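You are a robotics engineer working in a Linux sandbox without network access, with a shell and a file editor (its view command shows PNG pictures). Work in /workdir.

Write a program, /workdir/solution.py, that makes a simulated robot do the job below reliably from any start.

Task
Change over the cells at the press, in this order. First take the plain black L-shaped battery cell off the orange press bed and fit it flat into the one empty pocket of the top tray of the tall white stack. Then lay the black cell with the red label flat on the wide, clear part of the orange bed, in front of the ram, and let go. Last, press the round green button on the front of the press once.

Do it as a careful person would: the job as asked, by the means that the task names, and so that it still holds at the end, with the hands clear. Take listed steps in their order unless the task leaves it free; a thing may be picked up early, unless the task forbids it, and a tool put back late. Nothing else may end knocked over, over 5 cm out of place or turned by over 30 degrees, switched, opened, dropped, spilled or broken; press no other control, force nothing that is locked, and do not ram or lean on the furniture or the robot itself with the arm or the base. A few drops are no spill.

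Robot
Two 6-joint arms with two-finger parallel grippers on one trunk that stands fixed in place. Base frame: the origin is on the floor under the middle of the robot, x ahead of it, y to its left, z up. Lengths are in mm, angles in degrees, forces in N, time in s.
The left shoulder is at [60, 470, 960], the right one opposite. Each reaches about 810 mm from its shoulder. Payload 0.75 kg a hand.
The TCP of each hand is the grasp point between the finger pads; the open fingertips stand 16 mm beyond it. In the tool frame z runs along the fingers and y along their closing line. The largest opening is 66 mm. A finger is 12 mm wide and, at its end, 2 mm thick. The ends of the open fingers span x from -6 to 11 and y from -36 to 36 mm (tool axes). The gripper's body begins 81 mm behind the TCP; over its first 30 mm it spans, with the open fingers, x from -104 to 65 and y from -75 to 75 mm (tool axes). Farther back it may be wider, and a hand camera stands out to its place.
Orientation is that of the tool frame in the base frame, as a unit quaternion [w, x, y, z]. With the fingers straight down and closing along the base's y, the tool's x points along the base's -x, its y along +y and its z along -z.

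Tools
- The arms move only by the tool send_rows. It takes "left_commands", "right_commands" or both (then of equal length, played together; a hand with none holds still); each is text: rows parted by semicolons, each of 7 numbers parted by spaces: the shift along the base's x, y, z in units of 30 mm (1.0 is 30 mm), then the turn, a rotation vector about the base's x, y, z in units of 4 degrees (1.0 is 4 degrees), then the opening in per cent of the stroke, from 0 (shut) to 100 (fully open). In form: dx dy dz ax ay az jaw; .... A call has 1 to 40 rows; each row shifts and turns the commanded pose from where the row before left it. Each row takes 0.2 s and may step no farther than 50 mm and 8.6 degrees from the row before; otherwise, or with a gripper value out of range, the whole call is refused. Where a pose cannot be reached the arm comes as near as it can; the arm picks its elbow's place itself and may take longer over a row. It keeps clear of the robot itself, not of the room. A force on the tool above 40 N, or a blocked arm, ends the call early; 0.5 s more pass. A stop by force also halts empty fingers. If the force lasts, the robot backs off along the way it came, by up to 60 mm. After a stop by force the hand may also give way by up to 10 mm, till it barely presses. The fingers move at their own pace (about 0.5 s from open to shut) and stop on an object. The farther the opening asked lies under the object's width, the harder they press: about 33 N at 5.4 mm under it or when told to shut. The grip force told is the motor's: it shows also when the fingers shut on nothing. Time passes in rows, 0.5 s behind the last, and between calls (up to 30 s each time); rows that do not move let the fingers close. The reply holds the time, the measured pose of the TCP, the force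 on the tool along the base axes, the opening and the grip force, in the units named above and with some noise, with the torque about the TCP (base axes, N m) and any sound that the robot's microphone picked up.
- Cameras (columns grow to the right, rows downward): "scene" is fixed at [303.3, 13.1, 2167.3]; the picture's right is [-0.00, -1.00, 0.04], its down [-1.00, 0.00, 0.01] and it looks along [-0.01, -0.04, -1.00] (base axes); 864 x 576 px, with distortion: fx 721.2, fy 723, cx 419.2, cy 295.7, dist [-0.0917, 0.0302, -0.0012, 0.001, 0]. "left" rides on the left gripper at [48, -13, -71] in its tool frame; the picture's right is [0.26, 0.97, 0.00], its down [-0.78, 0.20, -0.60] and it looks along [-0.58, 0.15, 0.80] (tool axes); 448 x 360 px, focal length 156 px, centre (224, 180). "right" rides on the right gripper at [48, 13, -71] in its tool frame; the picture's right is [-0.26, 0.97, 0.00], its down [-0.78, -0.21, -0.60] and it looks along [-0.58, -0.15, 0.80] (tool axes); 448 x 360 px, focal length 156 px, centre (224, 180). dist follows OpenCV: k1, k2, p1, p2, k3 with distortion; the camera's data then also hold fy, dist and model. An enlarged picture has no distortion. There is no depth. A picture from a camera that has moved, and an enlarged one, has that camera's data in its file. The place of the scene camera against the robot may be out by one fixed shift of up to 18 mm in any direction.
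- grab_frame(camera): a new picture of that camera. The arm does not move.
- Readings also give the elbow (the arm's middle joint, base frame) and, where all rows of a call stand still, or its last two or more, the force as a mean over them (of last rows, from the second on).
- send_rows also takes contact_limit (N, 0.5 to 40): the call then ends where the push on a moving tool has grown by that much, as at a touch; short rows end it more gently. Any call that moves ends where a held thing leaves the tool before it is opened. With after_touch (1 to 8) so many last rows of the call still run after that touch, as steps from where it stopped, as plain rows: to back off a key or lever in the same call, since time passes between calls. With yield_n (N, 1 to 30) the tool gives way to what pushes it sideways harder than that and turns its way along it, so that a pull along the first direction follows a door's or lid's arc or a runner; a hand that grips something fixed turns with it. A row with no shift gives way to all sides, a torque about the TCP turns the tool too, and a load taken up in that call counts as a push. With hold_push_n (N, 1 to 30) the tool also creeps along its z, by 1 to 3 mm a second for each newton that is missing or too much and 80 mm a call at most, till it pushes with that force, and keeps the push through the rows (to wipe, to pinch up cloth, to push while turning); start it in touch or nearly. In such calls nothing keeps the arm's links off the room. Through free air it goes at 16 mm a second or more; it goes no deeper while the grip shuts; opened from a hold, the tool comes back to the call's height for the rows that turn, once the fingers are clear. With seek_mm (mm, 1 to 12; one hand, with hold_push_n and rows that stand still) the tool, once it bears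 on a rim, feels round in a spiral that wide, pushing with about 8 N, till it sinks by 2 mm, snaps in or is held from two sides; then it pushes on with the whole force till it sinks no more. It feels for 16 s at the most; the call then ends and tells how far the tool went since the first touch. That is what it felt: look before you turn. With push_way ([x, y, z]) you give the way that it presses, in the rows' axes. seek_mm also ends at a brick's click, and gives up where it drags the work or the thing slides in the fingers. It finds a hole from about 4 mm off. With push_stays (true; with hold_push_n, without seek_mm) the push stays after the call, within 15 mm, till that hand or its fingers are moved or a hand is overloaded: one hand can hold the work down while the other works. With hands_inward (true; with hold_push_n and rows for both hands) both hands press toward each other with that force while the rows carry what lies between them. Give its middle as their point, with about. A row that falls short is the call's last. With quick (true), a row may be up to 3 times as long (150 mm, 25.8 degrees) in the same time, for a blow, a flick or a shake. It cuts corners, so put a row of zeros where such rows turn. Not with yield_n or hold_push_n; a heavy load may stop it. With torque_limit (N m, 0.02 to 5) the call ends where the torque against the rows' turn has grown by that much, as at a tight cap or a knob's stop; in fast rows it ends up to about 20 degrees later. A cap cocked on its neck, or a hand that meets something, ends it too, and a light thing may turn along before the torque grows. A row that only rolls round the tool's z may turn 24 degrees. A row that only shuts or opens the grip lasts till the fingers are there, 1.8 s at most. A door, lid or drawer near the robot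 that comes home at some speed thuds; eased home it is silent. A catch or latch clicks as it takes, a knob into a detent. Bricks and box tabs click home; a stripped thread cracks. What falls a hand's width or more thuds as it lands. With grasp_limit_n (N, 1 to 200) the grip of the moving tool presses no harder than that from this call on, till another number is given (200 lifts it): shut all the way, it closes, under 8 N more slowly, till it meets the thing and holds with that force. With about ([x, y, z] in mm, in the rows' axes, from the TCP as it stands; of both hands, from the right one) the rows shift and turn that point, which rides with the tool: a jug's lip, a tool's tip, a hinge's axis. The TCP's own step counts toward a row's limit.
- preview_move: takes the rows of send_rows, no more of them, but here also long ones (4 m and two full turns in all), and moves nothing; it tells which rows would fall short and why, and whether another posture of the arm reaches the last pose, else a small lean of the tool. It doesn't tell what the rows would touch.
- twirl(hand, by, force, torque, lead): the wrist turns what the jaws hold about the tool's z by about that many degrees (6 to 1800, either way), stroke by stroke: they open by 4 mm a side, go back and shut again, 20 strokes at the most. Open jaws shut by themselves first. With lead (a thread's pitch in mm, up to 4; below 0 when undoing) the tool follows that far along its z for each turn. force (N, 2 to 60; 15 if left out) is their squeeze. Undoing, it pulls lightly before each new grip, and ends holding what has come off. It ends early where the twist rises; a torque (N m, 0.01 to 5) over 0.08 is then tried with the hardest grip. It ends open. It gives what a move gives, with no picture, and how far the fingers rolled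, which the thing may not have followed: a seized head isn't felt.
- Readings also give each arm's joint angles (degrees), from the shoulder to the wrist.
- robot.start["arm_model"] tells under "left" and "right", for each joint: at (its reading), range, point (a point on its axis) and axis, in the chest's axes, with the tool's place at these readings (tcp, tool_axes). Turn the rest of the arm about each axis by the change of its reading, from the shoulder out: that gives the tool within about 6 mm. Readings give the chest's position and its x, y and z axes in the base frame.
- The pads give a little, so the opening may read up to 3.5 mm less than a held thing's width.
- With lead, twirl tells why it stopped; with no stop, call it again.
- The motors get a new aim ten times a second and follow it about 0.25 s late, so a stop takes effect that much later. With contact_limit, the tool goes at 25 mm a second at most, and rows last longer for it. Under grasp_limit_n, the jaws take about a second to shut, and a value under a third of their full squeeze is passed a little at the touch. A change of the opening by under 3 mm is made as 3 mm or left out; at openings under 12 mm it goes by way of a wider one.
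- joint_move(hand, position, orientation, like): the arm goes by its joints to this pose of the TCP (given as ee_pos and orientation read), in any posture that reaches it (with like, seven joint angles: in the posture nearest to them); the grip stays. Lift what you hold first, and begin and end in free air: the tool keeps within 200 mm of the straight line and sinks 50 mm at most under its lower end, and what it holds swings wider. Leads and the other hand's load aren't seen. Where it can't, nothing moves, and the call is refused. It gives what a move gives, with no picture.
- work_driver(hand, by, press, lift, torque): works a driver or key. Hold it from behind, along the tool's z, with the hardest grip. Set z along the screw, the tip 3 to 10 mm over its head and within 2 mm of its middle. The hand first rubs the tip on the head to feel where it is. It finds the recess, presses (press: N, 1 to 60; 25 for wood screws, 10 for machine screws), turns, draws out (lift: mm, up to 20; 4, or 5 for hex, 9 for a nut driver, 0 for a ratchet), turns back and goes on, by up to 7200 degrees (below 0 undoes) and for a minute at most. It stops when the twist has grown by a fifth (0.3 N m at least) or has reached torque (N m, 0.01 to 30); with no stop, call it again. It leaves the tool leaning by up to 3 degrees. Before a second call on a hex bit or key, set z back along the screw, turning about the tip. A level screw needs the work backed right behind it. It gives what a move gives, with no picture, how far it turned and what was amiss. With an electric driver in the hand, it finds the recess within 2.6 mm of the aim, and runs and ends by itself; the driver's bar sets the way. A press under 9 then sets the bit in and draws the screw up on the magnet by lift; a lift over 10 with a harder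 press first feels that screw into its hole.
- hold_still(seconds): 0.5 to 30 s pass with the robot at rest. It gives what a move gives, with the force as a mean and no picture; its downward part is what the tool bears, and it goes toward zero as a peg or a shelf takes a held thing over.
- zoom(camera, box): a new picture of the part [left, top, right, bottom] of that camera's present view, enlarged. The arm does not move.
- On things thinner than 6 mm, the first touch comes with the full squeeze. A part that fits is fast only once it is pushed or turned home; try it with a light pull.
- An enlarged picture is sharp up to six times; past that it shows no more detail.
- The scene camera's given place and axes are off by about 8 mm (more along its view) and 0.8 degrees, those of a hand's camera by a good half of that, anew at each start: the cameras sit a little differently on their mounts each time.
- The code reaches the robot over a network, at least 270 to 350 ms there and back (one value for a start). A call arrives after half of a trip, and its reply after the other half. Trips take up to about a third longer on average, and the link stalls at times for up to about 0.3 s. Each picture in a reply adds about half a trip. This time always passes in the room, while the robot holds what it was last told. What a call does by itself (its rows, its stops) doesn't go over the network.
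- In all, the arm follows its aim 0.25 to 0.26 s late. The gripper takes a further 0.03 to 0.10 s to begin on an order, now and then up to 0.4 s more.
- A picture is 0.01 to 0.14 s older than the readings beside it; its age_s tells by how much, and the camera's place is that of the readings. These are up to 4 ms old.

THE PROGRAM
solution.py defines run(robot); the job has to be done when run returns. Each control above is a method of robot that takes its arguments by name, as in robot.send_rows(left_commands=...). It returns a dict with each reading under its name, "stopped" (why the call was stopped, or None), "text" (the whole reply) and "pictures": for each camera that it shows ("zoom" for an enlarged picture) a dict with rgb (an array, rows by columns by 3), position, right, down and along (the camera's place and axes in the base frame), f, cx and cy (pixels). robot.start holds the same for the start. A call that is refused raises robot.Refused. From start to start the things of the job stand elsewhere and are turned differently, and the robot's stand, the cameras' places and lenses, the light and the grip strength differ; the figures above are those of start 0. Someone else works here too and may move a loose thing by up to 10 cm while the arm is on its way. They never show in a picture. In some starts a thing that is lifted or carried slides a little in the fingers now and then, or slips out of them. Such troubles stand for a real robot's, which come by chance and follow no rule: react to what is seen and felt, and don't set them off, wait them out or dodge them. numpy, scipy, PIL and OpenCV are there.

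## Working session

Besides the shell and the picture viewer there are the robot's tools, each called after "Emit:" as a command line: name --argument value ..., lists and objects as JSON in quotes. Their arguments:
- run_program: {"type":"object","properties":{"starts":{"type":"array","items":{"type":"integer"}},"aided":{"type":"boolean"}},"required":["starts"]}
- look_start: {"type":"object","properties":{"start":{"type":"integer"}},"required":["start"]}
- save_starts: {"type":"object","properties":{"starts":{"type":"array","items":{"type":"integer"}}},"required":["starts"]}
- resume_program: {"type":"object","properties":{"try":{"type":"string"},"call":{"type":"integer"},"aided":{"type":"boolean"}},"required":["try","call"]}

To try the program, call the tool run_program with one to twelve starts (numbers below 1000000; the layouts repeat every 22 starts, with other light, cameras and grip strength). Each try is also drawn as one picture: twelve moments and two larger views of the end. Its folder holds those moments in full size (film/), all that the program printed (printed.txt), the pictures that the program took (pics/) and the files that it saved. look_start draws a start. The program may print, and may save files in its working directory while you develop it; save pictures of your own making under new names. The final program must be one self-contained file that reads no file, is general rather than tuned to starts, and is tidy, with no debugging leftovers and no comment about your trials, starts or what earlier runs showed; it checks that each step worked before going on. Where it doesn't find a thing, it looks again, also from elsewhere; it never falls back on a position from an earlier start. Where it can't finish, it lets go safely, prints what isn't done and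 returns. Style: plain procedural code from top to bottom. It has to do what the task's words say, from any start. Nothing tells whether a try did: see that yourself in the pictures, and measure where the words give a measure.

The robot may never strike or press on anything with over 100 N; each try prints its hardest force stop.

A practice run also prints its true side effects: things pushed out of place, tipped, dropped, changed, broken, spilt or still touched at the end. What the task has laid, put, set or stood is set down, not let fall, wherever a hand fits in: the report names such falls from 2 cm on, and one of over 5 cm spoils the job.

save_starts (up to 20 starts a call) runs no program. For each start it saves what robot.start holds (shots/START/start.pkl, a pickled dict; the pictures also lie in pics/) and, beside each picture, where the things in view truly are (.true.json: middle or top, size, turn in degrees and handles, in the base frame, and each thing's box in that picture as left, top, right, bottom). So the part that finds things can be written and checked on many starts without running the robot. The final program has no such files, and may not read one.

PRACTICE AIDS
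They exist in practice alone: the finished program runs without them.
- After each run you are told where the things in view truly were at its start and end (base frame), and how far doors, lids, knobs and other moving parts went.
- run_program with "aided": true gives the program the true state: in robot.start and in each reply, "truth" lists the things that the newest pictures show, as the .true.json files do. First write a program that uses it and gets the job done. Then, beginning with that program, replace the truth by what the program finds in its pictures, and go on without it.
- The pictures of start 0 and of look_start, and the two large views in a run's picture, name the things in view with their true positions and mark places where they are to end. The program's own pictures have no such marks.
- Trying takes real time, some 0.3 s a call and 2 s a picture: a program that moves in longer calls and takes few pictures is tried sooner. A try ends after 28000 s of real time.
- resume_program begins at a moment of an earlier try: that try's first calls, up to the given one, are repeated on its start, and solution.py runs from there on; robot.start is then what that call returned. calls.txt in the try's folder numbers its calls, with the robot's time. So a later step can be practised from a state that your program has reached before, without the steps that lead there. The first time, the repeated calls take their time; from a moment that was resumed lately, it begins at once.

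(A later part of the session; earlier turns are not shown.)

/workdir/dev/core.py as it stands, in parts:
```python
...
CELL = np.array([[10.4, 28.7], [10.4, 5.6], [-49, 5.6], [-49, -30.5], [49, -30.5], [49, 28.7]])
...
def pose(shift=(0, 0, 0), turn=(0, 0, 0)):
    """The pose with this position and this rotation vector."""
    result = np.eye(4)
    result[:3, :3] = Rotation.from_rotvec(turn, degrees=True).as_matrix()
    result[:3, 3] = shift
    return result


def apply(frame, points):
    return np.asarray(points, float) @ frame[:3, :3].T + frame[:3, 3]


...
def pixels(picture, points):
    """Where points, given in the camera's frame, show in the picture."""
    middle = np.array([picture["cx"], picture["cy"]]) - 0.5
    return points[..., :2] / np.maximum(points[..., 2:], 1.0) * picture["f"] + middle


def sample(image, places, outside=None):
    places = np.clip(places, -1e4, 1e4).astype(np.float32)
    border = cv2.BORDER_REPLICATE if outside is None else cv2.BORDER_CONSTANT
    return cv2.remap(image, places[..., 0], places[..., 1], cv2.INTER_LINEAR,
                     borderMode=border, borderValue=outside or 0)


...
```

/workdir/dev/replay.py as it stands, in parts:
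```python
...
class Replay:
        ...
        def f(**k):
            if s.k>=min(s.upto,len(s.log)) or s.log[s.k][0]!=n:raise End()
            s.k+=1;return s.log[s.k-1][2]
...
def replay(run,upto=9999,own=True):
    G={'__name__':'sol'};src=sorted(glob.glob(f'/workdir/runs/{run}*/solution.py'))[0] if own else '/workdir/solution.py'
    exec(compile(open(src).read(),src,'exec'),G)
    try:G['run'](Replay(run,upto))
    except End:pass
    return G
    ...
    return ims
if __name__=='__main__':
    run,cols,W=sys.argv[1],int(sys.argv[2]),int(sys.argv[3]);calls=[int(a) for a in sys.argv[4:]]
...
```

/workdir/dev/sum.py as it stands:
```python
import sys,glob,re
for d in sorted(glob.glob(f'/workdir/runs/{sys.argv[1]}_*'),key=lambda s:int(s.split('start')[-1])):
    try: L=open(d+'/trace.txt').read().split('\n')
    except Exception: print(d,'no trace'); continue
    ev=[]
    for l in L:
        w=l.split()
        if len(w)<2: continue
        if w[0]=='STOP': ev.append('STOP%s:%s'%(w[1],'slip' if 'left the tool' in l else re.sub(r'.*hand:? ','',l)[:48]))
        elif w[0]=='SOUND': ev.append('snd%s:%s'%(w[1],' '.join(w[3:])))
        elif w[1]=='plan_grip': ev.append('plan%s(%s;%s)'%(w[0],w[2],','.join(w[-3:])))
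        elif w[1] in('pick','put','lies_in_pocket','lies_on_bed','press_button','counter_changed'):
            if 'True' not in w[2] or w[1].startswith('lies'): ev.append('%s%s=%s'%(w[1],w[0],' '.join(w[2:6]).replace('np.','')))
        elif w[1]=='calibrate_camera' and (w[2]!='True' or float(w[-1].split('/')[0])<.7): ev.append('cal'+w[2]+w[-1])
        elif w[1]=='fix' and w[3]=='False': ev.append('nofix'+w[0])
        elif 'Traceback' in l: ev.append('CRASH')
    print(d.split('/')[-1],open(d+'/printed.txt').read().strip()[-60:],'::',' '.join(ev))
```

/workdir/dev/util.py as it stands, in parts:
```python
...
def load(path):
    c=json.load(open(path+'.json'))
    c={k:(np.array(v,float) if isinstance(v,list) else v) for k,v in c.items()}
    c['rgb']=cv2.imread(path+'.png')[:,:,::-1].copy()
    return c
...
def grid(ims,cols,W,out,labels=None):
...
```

Emit:
run_program --starts '[10,11,13,14,15,16]'

```text
start 10: the program ran to its end; ended at 254 s after 105 calls; force stops 0; side effects: none; picture: runs/019_start10/film.png
truly, at the start (base frame, mm): battery cell middle [417.0, 66.0, 877.0], turned -15.0 degrees; top tray middle right pocket top [429.0, 251.0, 860.0], turned -89.0 degrees; red-flagged battery cell middle [390.0, -290.0, 762.0], turned -90.0 degrees; orange press bed top [425.0, 48.0, 875.0], turned -90.0 degrees; green press button middle [368.0, -60.0, 836.0], slid to -0.0 (shut 0.0, open 3.0); cell tabs middle [368.0, 219.0, 863.0], turned to 12.7 degrees (shut 0.0, open 20.0); cell tabs middle [457.0, 93.0, 878.0], turned to 18.0 degrees (shut 0.0, open 20.0); battery cell middle [330.0, 249.0, 862.0], turned -89.0 degrees; press ram middle [529.0, 0.0, 931.0], slid to 0.0 (shut 0.0, open 10.0); cell tray middle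 [426.0, 313.0, 861.0], turned -89.0 degrees; cell tabs middle [364.0, 343.0, 863.0], turned to 17.4 degrees (shut 0.0, open 20.0); cell tray middle [426.0, 313.0, 852.0], turned -89.0 degrees; battery cell middle [527.0, 253.0, 862.0], turned -89.0 degrees; cell tray middle [426.0, 313.0, 842.0], turned -89.0 degrees; cell tray middle [426.0, 313.0, 833.0], turned -89.0 degrees; battery cell middle [327.0, 373.0, 862.0], turned -88.0 degrees
truly, at the end (base frame, mm): battery cell middle [426.0, 247.0, 862.0], turned -89.0 degrees; top tray middle right pocket top [428.0, 247.0, 860.0], turned -89.0 degrees; red-flagged battery cell middle [428.0, 44.0, 877.0], turned -90.0 degrees; orange press bed top [425.0, 48.0, 875.0], turned -90.0 degrees; green press button middle [368.0, -60.0, 836.0], slid to -0.0 (shut 0.0, open 3.0); battery cell middle [326.0, 370.0, 862.0], turned -89.0 degrees; battery cell middle [425.0, 371.0, 862.0], turned -89.0 degrees; cell tabs middle [364.0, 340.0, 863.0], turned to 17.2 degrees (shut 0.0, open 20.0); cell tabs middle [462.0, 341.0, 863.0], turned to 17.2 degrees (shut 0.0, open 20.0); cell tray middle [425.0, 309.0, 861.0], turned -89.0 degrees; battery cell middle [524.0, 374.0, 862.0], turned -88.0 degrees; cell tray middle [427.0, 311.0, 852.0], turned -89.0 degrees; cell tray middle [428.0, 312.0, 842.0], turned -89.0 degrees; cell tray middle [429.0, 312.0, 833.0], turned -88.0 degrees; cell tray middle [428.0, 312.0, 823.0], turned -88.0 degrees; digital caliper middle [393.0, -389.0, 763.0], turned -167.0 degrees
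truly, parts that move: green press button slides from 0 (shut) to 3 (open) mm: -0 at the start, -0 to 3 on the way, -0 at the end; cell tabs turns from 0 (shut) to 20 (open) degrees: 12.7 at the start, 12.7 to 12.7 on the way, 12.7 at the end; cell tabs turns from 0 (shut) to 20 (open) degrees: 18 at the start, 18 to 18 on the way, 18 at the end; press ram slides from 0 (shut) to 10 (open) mm: 0 at the start, 0 to 2.6 on the way, 0 at the end; cell tabs turns from 0 (shut) to 20 (open) degrees: 17.4 at the start, 17.4 to 17.4 on the way, 17.4 at the end; press power switch turns from -22 (shut) to 22 (open) degrees: 22 at the start, 22 to 22 on the way, 22 at the end; cell tabs turns from 0 (shut) to 20 (open) degrees: 17.4 at the start, 17.3 to 17.4 on the way, 17.3 at the end; cell tabs turns from 0 (shut) to 20 (open) degrees: 16.5 at the start, 16.5 to 16.5 on the way, 16.5 at the end
Done.

start 11: the program ran to its end; ended at 219 s after 90 calls; force stops 0; side effects: none; picture: runs/019_start11/film.png
truly, at the start (base frame, mm): battery cell middle [415.0, 53.0, 877.0], turned -115.0 degrees; red-flagged battery cell middle [390.0, -290.0, 762.0], turned -90.0 degrees; orange press bed top [425.0, 48.0, 875.0], turned -90.0 degrees; green press button middle [368.0, -60.0, 836.0], slid to -0.0 (shut 0.0, open 3.0); cell tabs middle [436.0, 9.0, 878.0], turned to 18.0 degrees (shut 0.0, open 20.0); cell tabs middle [368.0, 219.0, 863.0], turned to 12.7 degrees (shut 0.0, open 20.0); battery cell middle [330.0, 249.0, 862.0], turned -89.0 degrees; press ram middle [529.0, 0.0, 931.0], slid to 0.0 (shut 0.0, open 10.0); press power switch middle [348.0, -70.0, 789.0], turned to 22.0 degrees (shut -22.0, open 22.0); battery cell middle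 [528.0, 253.0, 862.0], turned -89.0 degrees; cell tray middle [426.0, 313.0, 861.0], turned -89.0 degrees; cell tray middle [426.0, 313.0, 852.0], turned -89.0 degrees; cell tabs middle [364.0, 343.0, 863.0], turned to 17.4 degrees (shut 0.0, open 20.0); cell tray middle [426.0, 313.0, 842.0], turned -89.0 degrees; cell tray middle [426.0, 313.0, 833.0], turned -89.0 degrees; cell tray middle [426.0, 313.0, 823.0], turned -89.0 degrees
truly, at the end (base frame, mm): battery cell middle [428.0, 250.0, 862.0], turned -89.0 degrees; top tray middle right pocket top [429.0, 251.0, 860.0], turned -89.0 degrees; red-flagged battery cell middle [426.0, 48.0, 877.0], turned -90.0 degrees; orange press bed top [425.0, 48.0, 875.0], turned -90.0 degrees; green press button middle [368.0, -60.0, 836.0], slid to -0.0 (shut 0.0, open 3.0); battery cell middle [327.0, 372.0, 862.0], turned -88.0 degrees; battery cell middle [426.0, 375.0, 862.0], turned -88.0 degrees; cell tabs middle [365.0, 343.0, 863.0], turned to 17.4 degrees (shut 0.0, open 20.0); cell tabs middle [464.0, 345.0, 863.0], turned to 17.4 degrees (shut 0.0, open 20.0); battery cell middle [525.0, 377.0, 862.0], turned -89.0 degrees; cell tray middle [427.0, 313.0, 861.0], turned -89.0 degrees; cell tray middle [426.0, 313.0, 852.0], turned -89.0 degrees; cell tray middle [426.0, 313.0, 842.0], turned -89.0 degrees; cell tray middle [426.0, 313.0, 833.0], turned -89.0 degrees; cell tray middle [426.0, 313.0, 823.0], turned -89.0 degrees; cell tray middle [426.0, 313.0, 814.0], turned -89.0 degrees
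truly, parts that move: green press button slides from 0 (shut) to 3 (open) mm: -0 at the start, -0 to 3 on the way, -0 at the end; cell tabs turns from 0 (shut) to 20 (open) degrees: 18 at the start, 18 to 18 on the way, 18 at the end; cell tabs turns from 0 (shut) to 20 (open) degrees: 12.7 at the start, 12.7 to 12.7 on the way, 12.7 at the end; press ram slides from 0 (shut) to 10 (open) mm: 0 at the start, 0 to 1 on the way, 0 at the end; press power switch turns from -22 (shut) to 22 (open) degrees: 22 at the start, 22 to 22 on the way, 22 at the end; cell tabs turns from 0 (shut) to 20 (open) degrees: 17.4 at the start, 17.4 to 17.4 on the way, 17.4 at the end; cell tabs turns from 0 (shut) to 20 (open) degrees: 17.4 at the start, 17.4 to 17.4 on the way, 17.4 at the end; cell tabs turns from 0 (shut) to 20 (open) degrees: 17.4 at the start, 17.4 to 17.4 on the way, 17.4 at the end
Done.

start 13: the program ran to its end; ended at 346 s after 140 calls; force stops 0; side effects: none; picture: runs/019_start13/film.png
truly, at the start (base frame, mm): battery cell middle [405.0, 38.0, 877.0], turned 24.0 degrees; top tray middle right pocket top [429.0, 251.0, 860.0], turned -89.0 degrees; red-flagged battery cell middle [390.0, -290.0, 762.0], turned -90.0 degrees; orange press bed top [425.0, 48.0, 875.0], turned -90.0 degrees; green press button middle [368.0, -60.0, 836.0], slid to -0.0 (shut 0.0, open 3.0); cell tabs middle [418.0, 84.0, 878.0], turned to 18.0 degrees (shut 0.0, open 20.0); press ram middle [529.0, 0.0, 931.0], slid to 0.0 (shut 0.0, open 10.0); cell tabs middle [368.0, 219.0, 863.0], turned to 12.7 degrees (shut 0.0, open 20.0); battery cell middle [330.0, 249.0, 862.0], turned -89.0 degrees; press power switch middle [348.0, -70.0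, 789.0], turned to 22.0 degrees (shut -22.0, open 22.0); cell tabs middle [427.0, -321.0, 762.0], turned to -0.0 degrees (shut 0.0, open 20.0); caliper thumb wheel middle [439.0, -384.0, 766.0], turned to 38.2 degrees (shut 0.0, open 360.0); digital caliper middle [393.0, -390.0, 763.0], turned -167.0 degrees; cell tabs middle [364.0, 343.0, 863.0], turned to 17.4 degrees (shut 0.0, open 20.0); caliper slider middle [483.0, -386.0, 769.0], slid to 4.0 (shut 0.0, open 190.0); cell tray middle [426.0, 313.0, 861.0], turned -89.0 degrees
truly, at the end (base frame, mm): battery cell middle [430.0, 249.0, 862.0], turned -89.0 degrees; top tray middle right pocket top [432.0, 250.0, 860.0], turned -88.0 degrees; red-flagged battery cell middle [425.0, 50.0, 877.0], turned -91.0 degrees; orange press bed top [425.0, 48.0, 875.0], turned -90.0 degrees; green press button middle [368.0, -60.0, 836.0], slid to -0.0 (shut 0.0, open 3.0); battery cell middle [328.0, 372.0, 862.0], turned -88.0 degrees; battery cell middle [427.0, 374.0, 862.0], turned -88.0 degrees; cell tabs middle [366.0, 342.0, 863.0], turned to 17.3 degrees (shut 0.0, open 20.0); cell tabs middle [465.0, 344.0, 863.0], turned to 17.3 degrees (shut 0.0, open 20.0); battery cell middle [526.0, 376.0, 862.0], turned -88.0 degrees; cell tray middle [429.0, 312.0, 861.0], turned -88.0 degrees; digital caliper middle [393.0, -390.0, 763.0], turned -167.0 degrees; cell tray middle [429.0, 312.0, 852.0], turned -88.0 degrees; cell tray middle [428.0, 312.0, 842.0], turned -88.0 degrees; caliper thumb wheel middle [439.0, -384.0, 766.0], turned to 38.2 degrees (shut 0.0, open 360.0); cell tray middle [427.0, 312.0, 833.0], turned -89.0 degrees
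truly, parts that move: green press button slides from 0 (shut) to 3 (open) mm: -0 at the start, -0 to 3 on the way, -0 at the end; cell tabs turns from 0 (shut) to 20 (open) degrees: 18 at the start, 18 to 18 on the way, 18 at the end; press ram slides from 0 (shut) to 10 (open) mm: 0 at the start, 0 to 6.2 on the way, 0 at the end; cell tabs turns from 0 (shut) to 20 (open) degrees: 12.7 at the start, 12.7 to 12.7 on the way, 12.7 at the end; press power switch turns from -22 (shut) to 22 (open) degrees: 22 at the start, 22 to 22 on the way, 22 at the end; cell tabs turns from 0 (shut) to 20 (open) degrees: -0 at the start, -0 to -0 on the way, -0 at the end; caliper thumb wheel turns from 0 (shut) to 360 (open) degrees: 38.2 at the start, 38.2 to 38.2 on the way, 38.2 at the end; cell tabs turns from 0 (shut) to 20 (open) degrees: 17.4 at the start, 17.4 to 17.4 on the way, 17.4 at the end
Done.

start 14: the program ran to its end; ended at 203 s after 89 calls; force stops 0; side effects: none; picture: runs/019_start14/film.png
truly, at the start (base frame, mm): battery cell middle [432.0, 38.0, 877.0], turned -110.0 degrees; top tray middle right pocket top [429.0, 251.0, 860.0], turned -89.0 degrees; red-flagged battery cell middle [390.0, -290.0, 762.0], turned -90.0 degrees; orange press bed top [425.0, 48.0, 875.0], turned -90.0 degrees; green press button middle [368.0, -60.0, 836.0], slid to -0.0 (shut 0.0, open 3.0); cell tabs middle [368.0, 219.0, 863.0], turned to 12.7 degrees (shut 0.0, open 20.0); battery cell middle [330.0, 249.0, 862.0], turned -89.0 degrees; cell tabs middle [364.0, 343.0, 863.0], turned to 17.4 degrees (shut 0.0, open 20.0); cell tabs middle [456.0, -4.0, 878.0], turned to 18.0 degrees (shut 0.0, open 20.0); cell tray middle [426.0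, 313.0, 861.0], turned -89.0 degrees; cell tray middle [426.0, 313.0, 852.0], turned -89.0 degrees; battery cell middle [327.0, 372.0, 862.0], turned -89.0 degrees; cell tray middle [426.0, 313.0, 842.0], turned -89.0 degrees; press ram middle [529.0, 0.0, 931.0], slid to 0.0 (shut 0.0, open 10.0); battery cell middle [528.0, 253.0, 862.0], turned -89.0 degrees; cell tray middle [426.0, 313.0, 833.0], turned -89.0 degrees
truly, at the end (base frame, mm): battery cell middle [429.0, 252.0, 862.0], turned -89.0 degrees; top tray middle right pocket top [431.0, 251.0, 860.0], turned -89.0 degrees; red-flagged battery cell middle [425.0, 47.0, 877.0], turned -90.0 degrees; orange press bed top [425.0, 48.0, 875.0], turned -90.0 degrees; green press button middle [368.0, -60.0, 836.0], slid to -0.0 (shut 0.0, open 3.0); battery cell middle [327.0, 373.0, 862.0], turned -89.0 degrees; battery cell middle [426.0, 375.0, 862.0], turned -89.0 degrees; cell tabs middle [365.0, 343.0, 863.0], turned to 17.4 degrees (shut 0.0, open 20.0); cell tabs middle [464.0, 345.0, 863.0], turned to 17.4 degrees (shut 0.0, open 20.0); battery cell middle [525.0, 377.0, 862.0], turned -89.0 degrees; cell tray middle [428.0, 313.0, 861.0], turned -89.0 degrees; digital caliper middle [393.0, -390.0, 763.0], turned -167.0 degrees; cell tray middle [428.0, 313.0, 852.0], turned -88.0 degrees; cell tray middle [427.0, 313.0, 842.0], turned -88.0 degrees; caliper thumb wheel middle [439.0, -384.0, 766.0], turned to 38.2 degrees (shut 0.0, open 360.0); cell tray middle [426.0, 313.0, 833.0], turned -89.0 degrees
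truly, parts that move: green press button slides from 0 (shut) to 3 (open) mm: -0 at the start, -0 to 3 on the way, -0 at the end; cell tabs turns from 0 (shut) to 20 (open) degrees: 12.7 at the start, 12.7 to 12.7 on the way, 12.7 at the end; cell tabs turns from 0 (shut) to 20 (open) degrees: 17.4 at the start, 17.4 to 17.4 on the way, 17.4 at the end; cell tabs turns from 0 (shut) to 20 (open) degrees: 18 at the start, 18 to 18 on the way, 18 at the end; press ram slides from 0 (shut) to 10 (open) mm: 0 at the start, 0 to 0.5 on the way, 0 at the end; press power switch turns from -22 (shut) to 22 (open) degrees: 22 at the start, 22 to 22 on the way, 22 at the end; cell tabs turns from 0 (shut) to 20 (open) degrees: -0 at the start, -0 to -0 on the way, -0 at the end; cell tabs turns from 0 (shut) to 20 (open) degrees: 17.4 at the start, 17.4 to 17.4 on the way, 17.4 at the end
Done.

start 15: the program ran to its end; ended at 233 s after 104 calls; force stops 0; side effects: none; picture: runs/019_start15/film.png
truly, at the start (base frame, mm): battery cell middle [427.0, 64.0, 877.0], turned -113.0 degrees; top tray middle right pocket top [429.0, 251.0, 860.0], turned -89.0 degrees; red-flagged battery cell middle [390.0, -290.0, 762.0], turned -90.0 degrees; orange press bed top [425.0, 48.0, 875.0], turned -90.0 degrees; green press button middle [368.0, -60.0, 836.0], slid to -0.0 (shut 0.0, open 3.0); cell tabs middle [449.0, 21.0, 878.0], turned to 18.0 degrees (shut 0.0, open 20.0); press power switch middle [348.0, -70.0, 789.0], turned to 22.0 degrees (shut -22.0, open 22.0); press ram middle [529.0, 0.0, 931.0], slid to 0.0 (shut 0.0, open 10.0); battery cell middle [330.0, 249.0, 862.0], turned -89.0 degrees; cell tabs middle [368.0, 219.0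, 863.0], turned to 12.7 degrees (shut 0.0, open 20.0); cell tabs middle [427.0, -321.0, 762.0], turned to -0.0 degrees (shut 0.0, open 20.0); battery cell middle [327.0, 372.0, 862.0], turned -89.0 degrees; cell tray middle [426.0, 313.0, 861.0], turned -89.0 degrees; cell tray middle [426.0, 313.0, 852.0], turned -89.0 degrees; cell tray middle [426.0, 313.0, 842.0], turned -89.0 degrees; cell tray middle [426.0, 313.0, 833.0], turned -89.0 degrees
truly, at the end (base frame, mm): battery cell middle [431.0, 244.0, 862.0], turned -88.0 degrees; top tray middle right pocket top [433.0, 245.0, 860.0], turned -88.0 degrees; red-flagged battery cell middle [424.0, 47.0, 877.0], turned -89.0 degrees; orange press bed top [425.0, 48.0, 875.0], turned -90.0 degrees; green press button middle [368.0, -60.0, 836.0], slid to -0.0 (shut 0.0, open 3.0); battery cell middle [331.0, 367.0, 862.0], turned -88.0 degrees; battery cell middle [430.0, 369.0, 862.0], turned -88.0 degrees; cell tabs middle [369.0, 338.0, 863.0], turned to 17.2 degrees (shut 0.0, open 20.0); cell tabs middle [468.0, 339.0, 863.0], turned to 17.2 degrees (shut 0.0, open 20.0); cell tray middle [430.0, 307.0, 861.0], turned -88.0 degrees; cell tray middle [431.0, 308.0, 852.0], turned -88.0 degrees; battery cell middle [529.0, 372.0, 862.0], turned -88.0 degrees; cell tray middle [432.0, 309.0, 842.0], turned -88.0 degrees; cell tray middle [433.0, 310.0, 833.0], turned -88.0 degrees; cell tray middle [433.0, 310.0, 823.0], turned -88.0 degrees; cell tray middle [433.0, 310.0, 814.0], turned -88.0 degrees
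truly, parts that move: green press button slides from 0 (shut) to 3 (open) mm: -0 at the start, -0 to 3 on the way, -0 at the end; cell tabs turns from 0 (shut) to 20 (open) degrees: 18 at the start, 18 to 18 on the way, 18 at the end; press power switch turns from -22 (shut) to 22 (open) degrees: 22 at the start, 22 to 22 on the way, 22 at the end; press ram slides from 0 (shut) to 10 (open) mm: 0 at the start, 0 to 3.7 on the way, 0 at the end; cell tabs turns from 0 (shut) to 20 (open) degrees: 12.7 at the start, 12.7 to 12.7 on the way, 12.7 at the end; cell tabs turns from 0 (shut) to 20 (open) degrees: -0 at the start, -0 to -0 on the way, -0 at the end; cell tabs turns from 0 (shut) to 20 (open) degrees: 17.4 at the start, 17.4 to 17.4 on the way, 17.4 at the end; cell tabs turns from 0 (shut) to 20 (open) degrees: 17.4 at the start, 17.2 to 17.4 on the way, 17.2 at the end
Done.

start 16: the program ran to its end; ended at 225 s after 94 calls; force stops 0; side effects: none; picture: runs/019_start16/film.png
truly, at the start (base frame, mm): battery cell middle [421.0, 62.0, 877.0], turned -7.0 degrees; top tray middle right pocket top [429.0, 251.0, 860.0], turned -89.0 degrees; red-flagged battery cell middle [390.0, -290.0, 762.0], turned -90.0 degrees; orange press bed top [425.0, 48.0, 875.0], turned -90.0 degrees; green press button middle [368.0, -60.0, 836.0], slid to -0.0 (shut 0.0, open 3.0); press power switch middle [348.0, -70.0, 789.0], turned to 22.0 degrees (shut -22.0, open 22.0); press ram middle [529.0, 0.0, 931.0], slid to 0.0 (shut 0.0, open 10.0); battery cell middle [330.0, 249.0, 862.0], turned -89.0 degrees; cell tabs middle [456.0, 95.0, 878.0], turned to 18.0 degrees (shut 0.0, open 20.0); cell tabs middle [364.0, 343.0, 863.0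], turned to 17.4 degrees (shut 0.0, open 20.0); battery cell middle [327.0, 372.0, 862.0], turned -89.0 degrees; cell tray middle [426.0, 313.0, 861.0], turned -89.0 degrees; cell tray middle [426.0, 313.0, 852.0], turned -89.0 degrees; cell tray middle [426.0, 313.0, 842.0], turned -89.0 degrees; cell tray middle [426.0, 313.0, 833.0], turned -89.0 degrees; caliper thumb wheel middle [439.0, -384.0, 766.0], turned to 38.2 degrees (shut 0.0, open 360.0)
truly, at the end (base frame, mm): battery cell middle [429.0, 251.0, 862.0], turned -89.0 degrees; top tray middle right pocket top [431.0, 251.0, 860.0], turned -89.0 degrees; red-flagged battery cell middle [424.0, 46.0, 877.0], turned -90.0 degrees; orange press bed top [425.0, 48.0, 875.0], turned -90.0 degrees; green press button middle [368.0, -60.0, 836.0], slid to -0.0 (shut 0.0, open 3.0); battery cell middle [328.0, 372.0, 862.0], turned -89.0 degrees; cell tabs middle [366.0, 343.0, 863.0], turned to 17.4 degrees (shut 0.0, open 20.0); battery cell middle [427.0, 375.0, 862.0], turned -88.0 degrees; cell tabs middle [465.0, 346.0, 863.0], turned to 17.4 degrees (shut 0.0, open 20.0); cell tray middle [428.0, 313.0, 861.0], turned -89.0 degrees; cell tray middle [428.0, 313.0, 852.0], turned -88.0 degrees; battery cell middle [526.0, 378.0, 862.0], turned -89.0 degrees; cell tray middle [426.0, 313.0, 842.0], turned -89.0 degrees; cell tray middle [426.0, 313.0, 833.0], turned -89.0 degrees; cell tray middle [426.0, 313.0, 823.0], turned -89.0 degrees; battery cell middle [331.0, 249.0, 862.0], turned -88.0 degrees
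truly, parts that move: green press button slides from 0 (shut) to 3 (open) mm: -0 at the start, -0 to 3 on the way, -0 at the end; press power switch turns from -22 (shut) to 22 (open) degrees: 22 at the start, 22 to 22 on the way, 22 at the end; press ram slides from 0 (shut) to 10 (open) mm: 0 at the start, 0 to 0.4 on the way, 0 at the end; cell tabs turns from 0 (shut) to 20 (open) degrees: 18 at the start, 18 to 18 on the way, 18 at the end; cell tabs turns from 0 (shut) to 20 (open) degrees: 17.4 at the start, 17.4 to 17.4 on the way, 17.4 at the end; caliper thumb wheel turns from 0 (shut) to 360 (open) degrees: 38.2 at the start, 38.2 to 38.2 on the way, 38.2 at the end; cell tabs turns from 0 (shut) to 20 (open) degrees: 17.4 at the start, 17.4 to 17.4 on the way, 17.4 at the end; cell tabs turns from 0 (shut) to 20 (open) degrees: 12.7 at the start, 12.7 to 12.7 on the way, 12.7 at the end
Done.
```

```bash
cd /workdir; python3 dev/sum.py 019; grep -h counter_changed runs/019_*/trace.txt; awk '/pick True/{f=1} f{print} /lies_in_pocket True/{exit}' runs/019_start15/trace.txt | cut -c1-160
```

```text
019_start10 Done. :: plan12(0.1;180,0,0) lies_in_pocket42=False_ [-1.1 2. 6.3 plan42(0.0;0,8,0) pick55=False lies_in_pocket56=True [-0.2 -1.1 0.1 calTrue0.69/50 plan66(2.4;180,28,0) lies_on_bed87=True [ 3. 2.9 snd98:click
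019_start11 Done. :: plan12(0.0;180,8,0) lies_in_pocket33=False_ [ 1.7 2.3 plan33(0.0;0,8,0) pick37=False lies_in_pocket40=True [ 1.3 -0.1 plan51(2.0;180,22,0) lies_on_bed72=True [-1.2 0.7 -2.2 snd83:click
019_start13 Done. :: plan13(0.2;180,0,0) STOP25:slip put28=False lies_in_pocket33=False_ [-15.1 -17.9 7.6 plan33(0.0;0,8,0) STOP42:slip pick45=False lies_in_pocket46=False_ [-14.1 -18.6 7.1 plan46(0.0;180,8,0) lies_in_pocket70=True [ 0.7 -0.6 plan81(1.3;180,22,0) STOP93:slip put96=False plan100(1.3;180,22,0) lies_on_bed123=True [-2.6 0.4 -1.7 snd134:click click
019_start14 Done. :: plan13(5.7;0,-8,-9) lies_in_pocket38=True [-0.4 -0.3 -0.4 plan49(1.3;180,22,0) lies_on_bed70=True [ 0.7 0.3 snd83:click
019_start15 Done. :: plan12(0.5;180,8,-4.5) lies_in_pocket37=False_ [ 1.8 1.4 plan37(0.0;0,8,0) pick52=False lies_in_pocket55=True [ 1.2 -2.6 calTrue0.65/47 plan65(1.3;180,22,0) lies_on_bed86=True [ 0.3 -0.9 snd97:click
019_start16 Done. :: plan12(0.3;180,0,0) lies_in_pocket36=True [ 0.2 -0.9 plan46(1.3;180,22,0) pick50=False plan53(1.8;180,22,-4.5) lies_on_bed76=True [ 0.1 -1. snd87:click
102 counter_changed True np.uint64955 np.uint64929
 87 counter_changed True np.uint641110 np.uint641174
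138 counter_changed True np.uint641026 np.uint64997
 87 counter_changed True np.uint641205 np.uint641198
101 counter_changed True np.uint64946 np.uint64970
 91 counter_changed True np.uint641216 np.uint641107
 23 pick True
 24 move@66 l [439.1 240.1 898.2 93.1 -0. -8.2] miss [-2.4 2.7 6.8 0.3 -0.3 -0.2] w 35.0 e91 F [ 0. -2. 6.]
 25 fix tray True [ 16.2 -12.8 -2.4 -7. 2.2 5.1] 0.76/151
 26 move@69 l [439.6 240.5 874.9 91.7 -0.7 -7.7] miss [ 0.3 1.1 -0.1 0.1 0.2 0.2] w 35.0 e93 F [-1. -1. 4.]
 27 fix tray True [ 16.6 -11.7 -2.2 -7. 2.1 5.6] 0.75/115
 28 move@71 l [439.6 240.6 874.8 91.7 -0.7 -7.6] miss [ 0.2 0.1 -0.5 0.2 0.1 0.1] w 35.0 e93 F [ 9. -6. -4.]
 29 fix tray True [ 16.5 -11.6 -1.9 -7. 2. 5.7] 0.75/115
 30 move@74 lT [439.6 240.6 861.3 91.7 -0.7 -7.6] miss [ 0.8 -0.3 3.8 -0.1 -0.5 0.1] w 35.0 e94 F [-0. -0. 10.]
 31 fix tray True [ 16.8 -11.2 -2.3 -7. 2.1 6. ] 0.68/99
 32 move@76 lT [439.4 240.6 860.8 91.7 -0.2 -7.9] miss [ 2.3 -0.6 3.9 -0.4 -0.8 0.4] w 35.0 e93 F [-12. 10. 3.]
 33 fix tray True [ 16.3 -11.1 -2.1 -7. 2.1 5.8] 0.66/95
 34 set_opening@78 40.0 39.9 0.0
 35 move@81 l [441.4 238.9 900. 91.6 -1. -7.7] miss [ 1.7 -2. 0.6 -0.2 -0.4 0.1] w 39.9 e90 F [ 0. -0. -8.]
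 36 set_opening@82 66.0 66.0 0.2
 36 put True
 37 fix tray True [ 15.3 -11.2 -1.7 -7.1 2.2 4.8] 0.84/233
 37 measure_cell [453.6 239.3 863.8 -87.7 1.8 4.2] 0.84/84
 37 lies_in_pocket np.False_ [ 1.8 1.4 3.8 0.3 -4.1 1.9]
 37 plan_grip 0.0 48.0 [452.2 241. 860. -88. 0. 0. ] 0 8 0
 38 move@91 l [441.2 238.9 901.4 -87.7 1.4 12.1] miss [-0.3 1.3 -0.9 1.3 2.5 -0.1] w 66.0 e93 F [-11. 6. -0.]
 39 fix tray True [ 21.8 -11.3 5.1 -6.7 1.5 5.5] 0.92/122
 39 measure_cell [452.7 242.8 866. -88.5 4.1 2.5] 0.71/71
 40 move@94 l [440.4 242.6 879.1 -88.5 3.8 10.5] miss [-2.5 1.4 -0.1 0. -0. -0. ] w 47.9 e98 F [ 2. -1. 6.]
 41 fix tray True [ 23. -11.3 4.9 -6.3 1.6 6.1] 0.87/99
 41 measure_cell None 0.65/61
 41 measure_cell [453. 243. 863.7 -88.2 0.8 -1.6] 0.77/72
 42 move@96 lT [440.6 242.6 864. -88.2 0.6 6.4] miss [ 0.2 -0.4 2.8 -0. -0.1 -0.2] w 47.2 e99 F [ 4. -1. 13.]
 43 fix tray True [ 21.8 -10.6 3.4 -5.9 1.9 6.2] 0.86/67
 43 measure_cell [453.1 240.1 859.3 -88.3 0.3 0.1] 0.86/81
 44 move@99 lT [440.7 239.7 857.6 -88.3 0.1 8. ] miss [ 2. 0.2 6.5 -0.1 -0.2 0.3] w 46.9 e100 F [ 4. -2. 18.]
 45 fix tray True [19. -7.8 4.3 -6.1 1.9 6.1] 0.88/67
 45 measure_cell [453.5 239.6 859.2 -88. -0. 0.2] 0.86/81
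 46 move@101 lT [441. 239.2 855.3 -88. -0.3 8.2] miss [ 0.3 2.1 9.5 -0.3 -0.3 0.3] w 47.2 e100 F [-12. 10. 17.]
 47 fix tray True [17.7 -6.6 4.3 -6. 1.9 6. ] 0.88/69
 47 measure_cell [453.4 239.6 859.1 -88.1 0.1 0.2] 0.85/80
 48 move@104 l [440. 242.5 864.8 -87.9 -0.6 8.4] miss [ 0.1 -0.5 0.3 0.1 0.1 -0.2] w 47.9 e100 F [-11. 6. 5.]
 49 set_opening@106 0 0.0 26.0
 50 set_opening@107 40.0 39.9 0.1
 51 move@110 l [440.8 240.9 901.1 -87.9 -1. 8.3] miss [ 0.8 -0.8 -2.5 0.2 0.4 -0.1] w 39.9 e97 F [ 1. -1. -10.]
 52 set_opening@111 66.0 66.0 0.0
 52 pick False
 53 fix tray True [18. -5.6 4.6 -6.5 1.5 5.1] 0.92/120
 53 measure_cell None 0.64/64
 53 measure_cell None 0.67/67
 54 move@117 l [429. 253.7 970.1 -30.4 -12.8 7.5] miss [ 0.6 0.4 0.3 1.5 -0.2 -0.1] w 66.0 e102 F [12. -8. 2.]
 55 fix tray True [13.1 -4.5 4.3 -7.4 2.5 3.8] 0.91/287
 55 measure_cell [449.6 239.8 859.7 -88.3 1.2 1.4] 0.88/88
 55 match_cell tray [449.6 239.8 859.7 -88.3 1.2 1.4] 0.88
 55 lies_in_pocket True [ 1.2 -2.6 -0.3 -0.3 -1.3 1.3]
```

```bash
cd /workdir; grep -v "measure_cell None" runs/019_start13/trace.txt | sed -n '12,150p' | cut -c1-150
```

```text
 10 measure_cell [395.3 16.2 868.7 24.7 2.3 -0.9] 1.00/100
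 10 match_cell bed [395.3 16.2 868.7 24.7 2.3 -0.9] 0.8
 10 match_cell tray None 0.0
 10 measure_cell [ 380.9 -312.3 757. -89.9 2.2 -0.1] 1.00/100
 10 match_cell bench None 0.0
 12 move@43 l [378.4 39.1 974.9 -53.5 -8.8 11.9] miss [-3.8 0.8 -8.7 0.6 0.2 0.5] w 66.0 e75 F [ 3. -4. 6.]
 13 fix bed True [-13. -26.5 -1.5 1.9 -3.4 -1.9] 0.95/225
 13 measure_cell [393.8 13.7 873.1 24. -0.1 0.1] 1.00/100
 13 match_cell bed [393.8 13.7 873.1 24. -0.1 0.1] 0.84
 13 plan_grip 0.2 48.0 [416.2 226. 860. -88. 0. 0. ] 180 0 0
 14 move@51 l [ 398.9 2.3 909.6 -156. -0.1 0.1] miss [ 0.8 -0.6 1.2 0.6 2.9 0. ] w 66.0 e30 F [-21. 26. -5.]
 15 fix bed True [ -9.4 -26.5 -0.7 1.7 -1.8 -1.2] 0.92/164
 15 measure_cell [424.3 8.9 873. 30.5 0.9 1.2] 1.00/99
 16 move@54 l [ 430.7 -1.9 884.6 -149.5 0.9 1.2] miss [ 1.6 0.6 -2.2 -0. -0.2 0.1] w 48.0 e28 F [-16. 18. -3.]
 17 fix bed True [-10.2 -26.2 -0.6 1.8 -2.1 -1.3] 0.91/145
 17 measure_cell [423.8 8.8 873.1 30.5 0.8 1. ] 1.00/100
 18 move@56 lT [ 430.1 -2. 872.7 -149.5 0.8 1. ] miss [ 0.5 1.9 2.4 -0. -0.3 0.2] w 48.0 e30 F [ 21. -22. 14.]
 19 fix bed True [-10.3 -26.1 -0.4 1.8 -2. -1.5] 0.90/137
 19 measure_cell [423.8 8.9 873.4 30.5 0.6 0.9] 0.97/92
 20 move@59 lT [ 430.1 -1.8 871. -149.5 0.6 0.9] miss [ 0.2 2. 4.4 -0.1 -0.1 -0.1] w 48.0 e31 F [-15. 19. 1.]
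 21 fix bed True [-10. -26.3 -0.4 1.9 -2. -1.5] 0.90/137
 21 measure_cell [423.8 8.8 873.4 30.5 0.7 0.8] 0.97/92
 22 move@62 l [ 430.6 -0. 875.4 -149.5 0.4 0.9] miss [ 0.1 0. -0.1 0.1 0. 0. ] w 47.7 e30 F [ 9. -8. 6.]
 23 set_opening@64 0 35.1 21.6
 24 move@66 l [ 419.9 14.2 910. -149.3 0.4 0.6] miss [-0.3 -0.3 -8.2 0.7 0.9 0.1] w 35.1 e37 F [ 7. -9. -6.]
 24 pick True
 STOP 25 stopped in row 12 left hand: the held thing left the tool; the commanded pose is now the measured one
 25 move@70 l [405.1 224.2 896.9 92. 0.1 0.3] miss [ -0.3 -0.7 19.1 0.1 1.4 130.3] w 0.0 e95 F [-3. 2. -2.]
 26 set_opening@72 40.0 39.9 0.0
 27 move@74 l [ 407. 228.3 951.1 -137.9 0.3 0.9] miss [ 0.4 -0.1 -2.9 0.2 0.3 -0.2] w 39.9 e91 F [-0. 0. -9.]
 28 set_opening@76 66.0 66.0 0.0
 28 put False
 30 move@86 l [ 330. 540. 1060. -0. -0. -0.] miss [ 1.1 0.5 2.8 0.7 1.7 -0.2] w 66.0 e96 F [-13. -5. -10.]
 31 match_cell bed None 0.0
 31 measure_cell [400.7 243.4 856.3 28.8 1.1 -0.5] 1.00/91
 31 match_cell tray [400.7 243.4 856.3 28.8 1.1 -0.5] 0.8
 31 measure_cell [ 380.9 -312.1 757.4 -89.5 1.6 -0.7] 1.00/100
 31 match_cell bench None 0.0
 32 move@94 l [377. 259.1 962.6 -33.6 -12.3 8.2] miss [-2.3 -0.2 -2.9 0.3 -0.4 0.5] w 66.0 e112 F [ 2. -3. 7.]
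 33 fix tray True [-11.7 -25.5 0.2 2.5 -1.3 -2. ] 0.85/299
 33 measure_cell [397.8 240.5 867.6 28.8 1.1 0.1] 0.99/92
 33 match_cell tray [397.8 240.5 867.6 28.8 1.1 0.1] 0.7
 33 lies_in_pocket np.False_ [-15.1 -17.9 7.6 116.8 -0.1 1.1]
 33 plan_grip 0.0 48.0 [416.2 226. 860. -88. 0. 0. ] 0 8 0
 34 move@101 l [403.8 229.5 904.7 28.8 -5.9 -3.7] miss [ 0.6 0.3 -0.4 1.5 0.2 0.1] w 66.0 e98 F [ 2. -2. 7.]
 35 fix tray True [-10.6 -25.8 1.4 2. -1.5 -2. ] 0.79/244
 35 measure_cell [397.9 240.5 867.1 29.4 0.7 -1. ] 0.96/96
 36 move@104 l [404. 229.6 879. 29.4 -6.3 -4.9] miss [-2.4 0.8 0.9 -0.1 0.1 -0.5] w 48.0 e101 F [2. 1. 7.]
 37 fix tray True [-10.5 -26.3 1.6 1.8 -1.4 -2.2] 0.79/160
 37 measure_cell [398.1 240.2 867.7 29.4 0.7 -0.6] 0.93/88
 38 move@106 lT [404.3 229.3 867.7 29.4 -6.2 -4.5] miss [ 0.2 0.4 0.7 0.2 -0. 0.2] w 48.0 e102 F [ 0. -1. 6.]
 39 fix tray True [-10.3 -27. 1.8 1.7 -1.4 -2.3] 0.79/150
 39 measure_cell [398.2 239.9 868. 29.5 0.6 -0.4] 0.94/87
 40 move@109 l [404.7 229. 868.7 29.6 -6.2 -4.6] miss [ 0.3 1. -0.6 0.2 -0.1 0.5] w 48.0 e102 F [ 1. -1. 4.]
 41 set_opening@111 0 35.1 22.1
 STOP 42 stopped in row 5 left hand: the held thing left the tool; the commanded pose is now the measured one
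 42 move@113 l [404.4 230.5 902.8 30.1 -6.1 -4.9] miss [ 1.9 -1.8 -0.9 -0.1 -0.3 0.2] w 0.0 e98 F [ 2. 1. -1.]
 43 set_opening@115 40.0 39.9 0.2
 44 move@117 l [406.4 228.9 936.9 30.3 -6.4 -4.9] miss [-0.3 0.1 -3.6 0.3 0.4 0.3] w 39.9 e95 F [ 0. 1. -10.]
 45 set_opening@119 66.0 66.0 0.1
 45 pick False
 46 fix tray True [-10.3 -25.8 1.8 2.2 -1.4 -1.9] 0.85/301
 46 measure_cell [397.1 239.5 867.1 29.7 0.5 -0.9] 0.95/95
 46 lies_in_pocket np.False_ [-14.1 -18.6 7.1 117.7 0.9 0.4]
 46 plan_grip 0.0 48.0 [416.2 226. 860. -88. 0. 0. ] 180 8 0
 47 move@128 l [ 403.3 228.6 904.1 -150.3 7.4 3. ] miss [-0.8 -0. 1.3 1.9 2.2 -0.2] w 66.0 e90 F [ 3. -1. 6.]
 48 fix tray True [-11.6 -24.2 -1.2 2.1 -1.5 -1.8] 0.81/151
 48 measure_cell [397. 239.2 866.2 29.4 1.7 0.1] 0.93/93
 49 move@130 l [ 403.2 228.3 878.2 -150.6 8.6 4. ] miss [-0.3 0.4 -0.5 0. 0.2 0.1] w 48.0 e93 F [ 2. -2. 6.]
 50 fix tray True [-11.9 -24.1 -1.5 2.1 -1.5 -1.9] 0.75/93
 50 measure_cell [396.9 239.2 866.4 29.7 0.6 0.5] 0.89/89
 51 move@133 lT [ 403.2 228.4 866.6 -150.3 7.5 4.5] miss [-0.5 -0.8 -0.6 -0.2 0.1 -0. ] w 48.0 e96 F [ 3. -2. 7.]
 52 fix tray True [-11.9 -24.5 -1.2 2.3 -1.5 -2. ] 0.82/77
 52 measure_cell [397. 239.2 866.7 29.9 -0.1 0.4] 0.87/85
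 53 move@136 l [ 402.6 227.2 866.4 -150.4 7.6 4.5] miss [-0.5 0.1 -0.6 0.1 0. 0.1] w 48.0 e96 F [ 1. -1. 5.]
 54 set_opening@138 0 35.1 21.5
 55 move@140 l [ 402.4 227.1 900.3 -150.3 7.5 4.5] miss [ 0. -0.3 -1.8 -0.1 0.3 -0.1] w 35.1 e93 F [ -1. 0. -10.]
 55 pick True
 57 move@150 l [403.3 227.1 894. 91.8 -0.1 -8.7] miss [ 1.1 1.5 2. -0.2 2.5 0.3] w 35.1 e90 F [ 2. -2. 6.]
 58 fix tray True [ -9.7 -25.3 0.7 2.1 -1.3 -1.8] 0.90/146
 59 move@154 l [403.7 227.2 870.5 91.7 -0.2 -8.8] miss [-1. -1.4 -0.9 0.1 0.2 -0.1] w 35.1 e95 F [ 4. -2. 6.]
 60 fix tray True [ -9.6 -25.6 0.8 2. -1.2 -1.8] 0.87/155
 61 move@156 l [403.7 227. 870.5 92. -0.2 -8.3] miss [ 0.4 1.2 -0.1 -0.1 0.2 0.1] w 35.1 e95 F [ 17. -11. -3.]
 62 fix tray True [ -9.6 -25.7 1. 1.9 -1.3 -1.8] 0.87/156
 63 move@159 lT [403.7 227. 856.9 91.9 -0.1 -8.3] miss [ 0.4 -1.1 4.7 -0.5 -0.7 -0.2] w 35.1 e97 F [ 4. -1. 13.]
 64 fix tray True [-10. -25.1 1.2 2. -1.3 -1.8] 0.79/142
 65 move@162 lT [403.8 227.1 856.7 91.7 0.5 -9.8] miss [ 0.6 -0.9 5.2 -0.4 -0.7 -0.3] w 35.1 e95 F [-15. 9. 6.]
 66 fix tray True [-10.7 -24.7 1.1 1.9 -1.3 -2. ] 0.82/148
 67 set_opening@164 40.0 41.1 2.7
 68 move@167 l [403.4 226. 896.5 91.2 -0.2 -9.3] miss [ 0.4 0.3 -0.4 0.3 -0.1 -0.2] w 39.9 e92 F [ -0. 1. -10.]
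 69 set_opening@168 66.0 66.0 0.0
 69 put True
 70 fix tray True [-11.4 -25.1 1.6 1.9 -1.4 -2.1] 0.78/214
 70 measure_cell [415.6 225.4 858.3 -88. 0.3 -1.1] 0.90/90
 70 lies_in_pocket True [ 0.7 -0.6 -1.7 -0. 1.1 0.2]
 71 move@178 l [ 330. 540. 1060. -0. -0. -0.] miss [ 2.9 -2.4 2.6 -1.5 2.4 0.1] w 66.0 e95 F [-12. -4. -8.]
 73 move@188 r [ 393.8 -26.9 1000.6 53. -8.9 -11.8] miss [ 0.6 -0.4 -11.3 -0.9 0.3 0.4] w 66.0 e56 F [3. 2. 6.]
 74 fix bed True [-18.1 -17.2 2.1 -0.9 -2.7 1.5] 0.94/206
 75 move@192 r [384.3 -17.5 910.1 54.4 -8.6 -12.1] miss [-1.9 -1.7 -2.9 -0.2 0.1 -0.3] w 66.0 e59 F [-4. -6. 2.]
 76 calibrate_camera True [ 48.6 16.6 -71.6] 0.81/58
 78 move@203 r [ 330. -540. 1060. -0. -0. -0.] miss [ 3.6 2.5 11.2 0.2 -0.8 0.3] w 66.0 e97 F [-11. 2. -8.]
 79 measure_cell [ 381.2 -312.4 756.5 -89.7 1.2 0.8] 1.00/100
 79 match_cell bench [ 381.2 -312.4 756.5 -89.7 1.2 0.8] 0.85
 79 match_cell bed None 0.0
 80 move@211 r [ 355.6 -325. 862.8 26.2 -13.3 -6.5] miss [-4.4 -1.9 0.5 -0. -0. -0.7] w 66.0 e127 F [2. 2. 7.]
 81 fix bench True [-13.2 -18.4 1.3 -0.8 -2.5 1.3] False
 81 measure_cell [ 379.2 -312.2 760.6 -91.6 -0.9 -0.5] 1.00/100
 81 match_cell bench [ 379.2 -312.2 760.6 -91.6 -0.9 -0.5] 0.89
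 81 plan_grip 1.3 48.0 [414. 24. 875. -90. 0. 0.] 180 22 0
 82 move@217 r [ 366.6 -311.9 798.7 88.4 -1.5 -21.9] miss [-1.4 -0.7 -0.9 0.8 1.1 0.4] w 66.0 e123 F [2. 0. 7.]
 83 fix bench True [-13.2 -18.4 1.3 -0.8 -2.5 1.3] False
 83 measure_cell [ 380.5 -309.3 763. -91.6 -1.1 -1.9] 0.99/99
 84 move@220 r [ 368. -309. 776.1 88.4 -1.6 -23.2] miss [-1.6 1.1 0.2 -0.1 0.3 0.3] w 48.0 e124 F [ 4. -1. 6.]
 85 fix bench True [-13.2 -18.4 1.3 -0.8 -2.5 1.3] False
 85 measure_cell [ 380.4 -310.1 763. -91.9 -1.4 -1.8] 1.00/100
 86 move@222 rT [ 367.9 -309.8 764. 88.1 -1.9 -23.2] miss [ 0.3 -0.4 2.4 0.1 0.1 -0.5] w 48.6 e124 F [ 1. -2. 14.]
 87 fix bench True [-13.2 -18.4 1.3 -0.8 -2.5 1.3] False
 87 measure_cell [ 380.5 -310.4 763.3 -91.8 -1.4 -1.7] 0.99/95
 88 move@225 rT [ 367.9 -310.1 762.3 88.2 -1.9 -23. ] miss [ 0.9 -0.1 4.3 0.5 -0.2 -0.1] w 49.8 e124 F [-10. -6. 19.]
 89 fix bench True [-13.2 -18.4 1.3 -0.8 -2.5 1.3] False
 89 measure_cell [ 380.6 -310.6 763.2 -91.7 -1.2 -1.7] 1.00/97
 90 move@228 r [ 368.9 -310.1 766.6 88.2 -2.2 -23.5] miss [-0.1 0. 0. 0. 0. 0. ] w 49.8 e124 F [-7. -5. 11.]
 91 set_opening@230 0 35.1 21.7
 92 move@232 r [ 369.2 -309.4 801.5 87.8 -2.5 -23.6] miss [ 1.2 0.2 -1.2 0.2 -0.1 0.4] w 35.1 e124 F [ -2. 1. -12.]
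 92 pick True
 STOP 93 stopped in row 13 right hand: the held thing left the tool; the commanded pose is now the measured one
 93 move@236 r [402.3 24.2 913.6 89.9 -0.5 -21.9] miss [ -15.2 -174.7 -2.1 -0.6 0.1 -0.2] w 0.0 e93 F [1. 1. 0.]
 94 set_opening@238 40.0 39.9 0.0
 95 move@240 r [ 386.9 -150.3 946.4 89.9 -0.3 -21.5] miss [ 1. 0.3 -3.8 -0.5 0.3 0.1] w 39.9 e89 F [ 0. 1. -9.]
 96 set_opening@242 66.0 66.0 0.2
 96 put False
 97 move@251 r [ 330. -540. 1060. -0. -0. -0.] miss [ 0.5 1.3 4.6 -0.8 0.3 0.9] w 66.0 e98 F [-12. 3. -10.]
 98 measure_cell [ 447.9 -198.8 757.5 -79.1 3.7 -6.4] 0.90/90
 98 match_cell bench [ 447.9 -198.8 757.5 -79.1 3.7 -6.4] 0.66
 98 match_cell bed None 0.0
 99 move@260 r [ 424.6 -215.2 863.8 35. -12.2 -8.5] miss [-3.7 -3.5 -4.7 -0.1 -0. -0.8] w 66.0 e101 F [1. 2. 6.]
100 fix bench True [-13.2 -18.4 1.3 -0.8 -2.5 1.3] False
100 measure_cell [ 444. -199. 769.3 -80.7 3.3 -8.1] 0.94/94
100 match_cell bench [ 444. -199. 769.3 -80.7 3.3 -8.1] 0.76
```

```bash
cd /workdir; cat > dev/t21.py <<'E'
# rectified views of the pocket
from replay import *
import core as C
def view(run,calls,z=0):
    G=replay(run,max(calls)+1); ims=[]
    tr=[l for l in G['_OUT'] if 'plan_grip' in l][0]
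    nums=[float(x) for x in tr.split('array([')[1].split('])')[0].split(',')]
    P=C.pose(nums[:3],[0,0,nums[3]])
    for c in calls:
        fs=[f for f in G['_FITS'] if f[0]==c]
        tf=[f for f in fs if len(f[2][0])>300]
        p=dict(tf[0][1]); best=max(tf,key=lambda f:f[4][2])
        eye=tf[0][3]@np.linalg.inv(best[4][0])@best[1]['eye']
        s=5;x,y=np.meshgrid(np.arange(-72,72,1/s),np.arange(58,-58,-1/s))
        im=C.sample(p['rgb'],C.pixels(p,C.apply(np.linalg.inv(eye)@P,np.dstack([x,y,0*x+z]))),outside=0.0).copy()
        pts=np.round(np.c_[(C.CELL[:,0]+72)*s,(58-C.CELL[:,1])*s]).astype(np.int32)
        cv2.polylines(im,[pts],True,(255,0,0),1)
        for gx in range(-70,71,10):
            for gy in range(-50,51,10): cv2.circle(im,((gx+72)*s,(58-gy)*s),1,(0,160,0),-1)
        ims.append(im)
    return ims
if __name__=='__main__':
    ims=view('019_start15',[6,37],3)+view('019_start10',[42],3)+view('019_start11',[33],3)
    grid(ims,2,720,'v/a.png')
E
python3 dev/t21.py; python3 - <<'E'
import json
t=json.load(open('shots/10/pics/000_scene.true.json'))
t=t if isinstance(t,list) else t.get('things',t)
for x in t:
    if 'pocket' in str(x) or 'battery' in str(x): print(x)
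E
```

```text
{'name': 'battery cell', 'centre': [417.0, 66.0, 877.0], 'size': [98.0, 61.0, 4.0], 'yaw': -15.0, 'tilt': 0, 'foot_top_z': [875.0, 879.0], 'box': [311, 261, 365, 305]}
{'name': 'top tray middle right pocket', 'top': [429.0, 251.0, 860.0], 'size': [104.0, 68.0], 'yaw': -89.0}
{'name': 'red-flagged battery cell', 'centre': [390.0, -290.0, 762.0], 'size': [98.0, 61.0, 4.0], 'yaw': -90.0, 'tilt': 0, 'foot_top_z': [760.0, 764.0], 'box': [465, 137, 500, 180]}
{'name': 'battery cell', 'centre': [330.0, 249.0, 862.0], 'size': [98.0, 61.0, 4.0], 'yaw': -89.0, 'tilt': 0, 'foot_top_z': [860.0, 864.0]}
{'name': 'battery cell', 'centre': [527.0, 253.0, 862.0], 'size': [98.0, 61.0, 4.0], 'yaw': -89.0, 'tilt': 0, 'foot_top_z': [860.0, 864.0], 'box': [205, 310, 255, 378]}
{'name': 'battery cell', 'centre': [327.0, 373.0, 862.0], 'size': [98.0, 61.0, 4.0], 'yaw': -88.0, 'tilt': 0, 'foot_top_z': [860.0, 864.0], 'box': [253, 440, 304, 511]}
```

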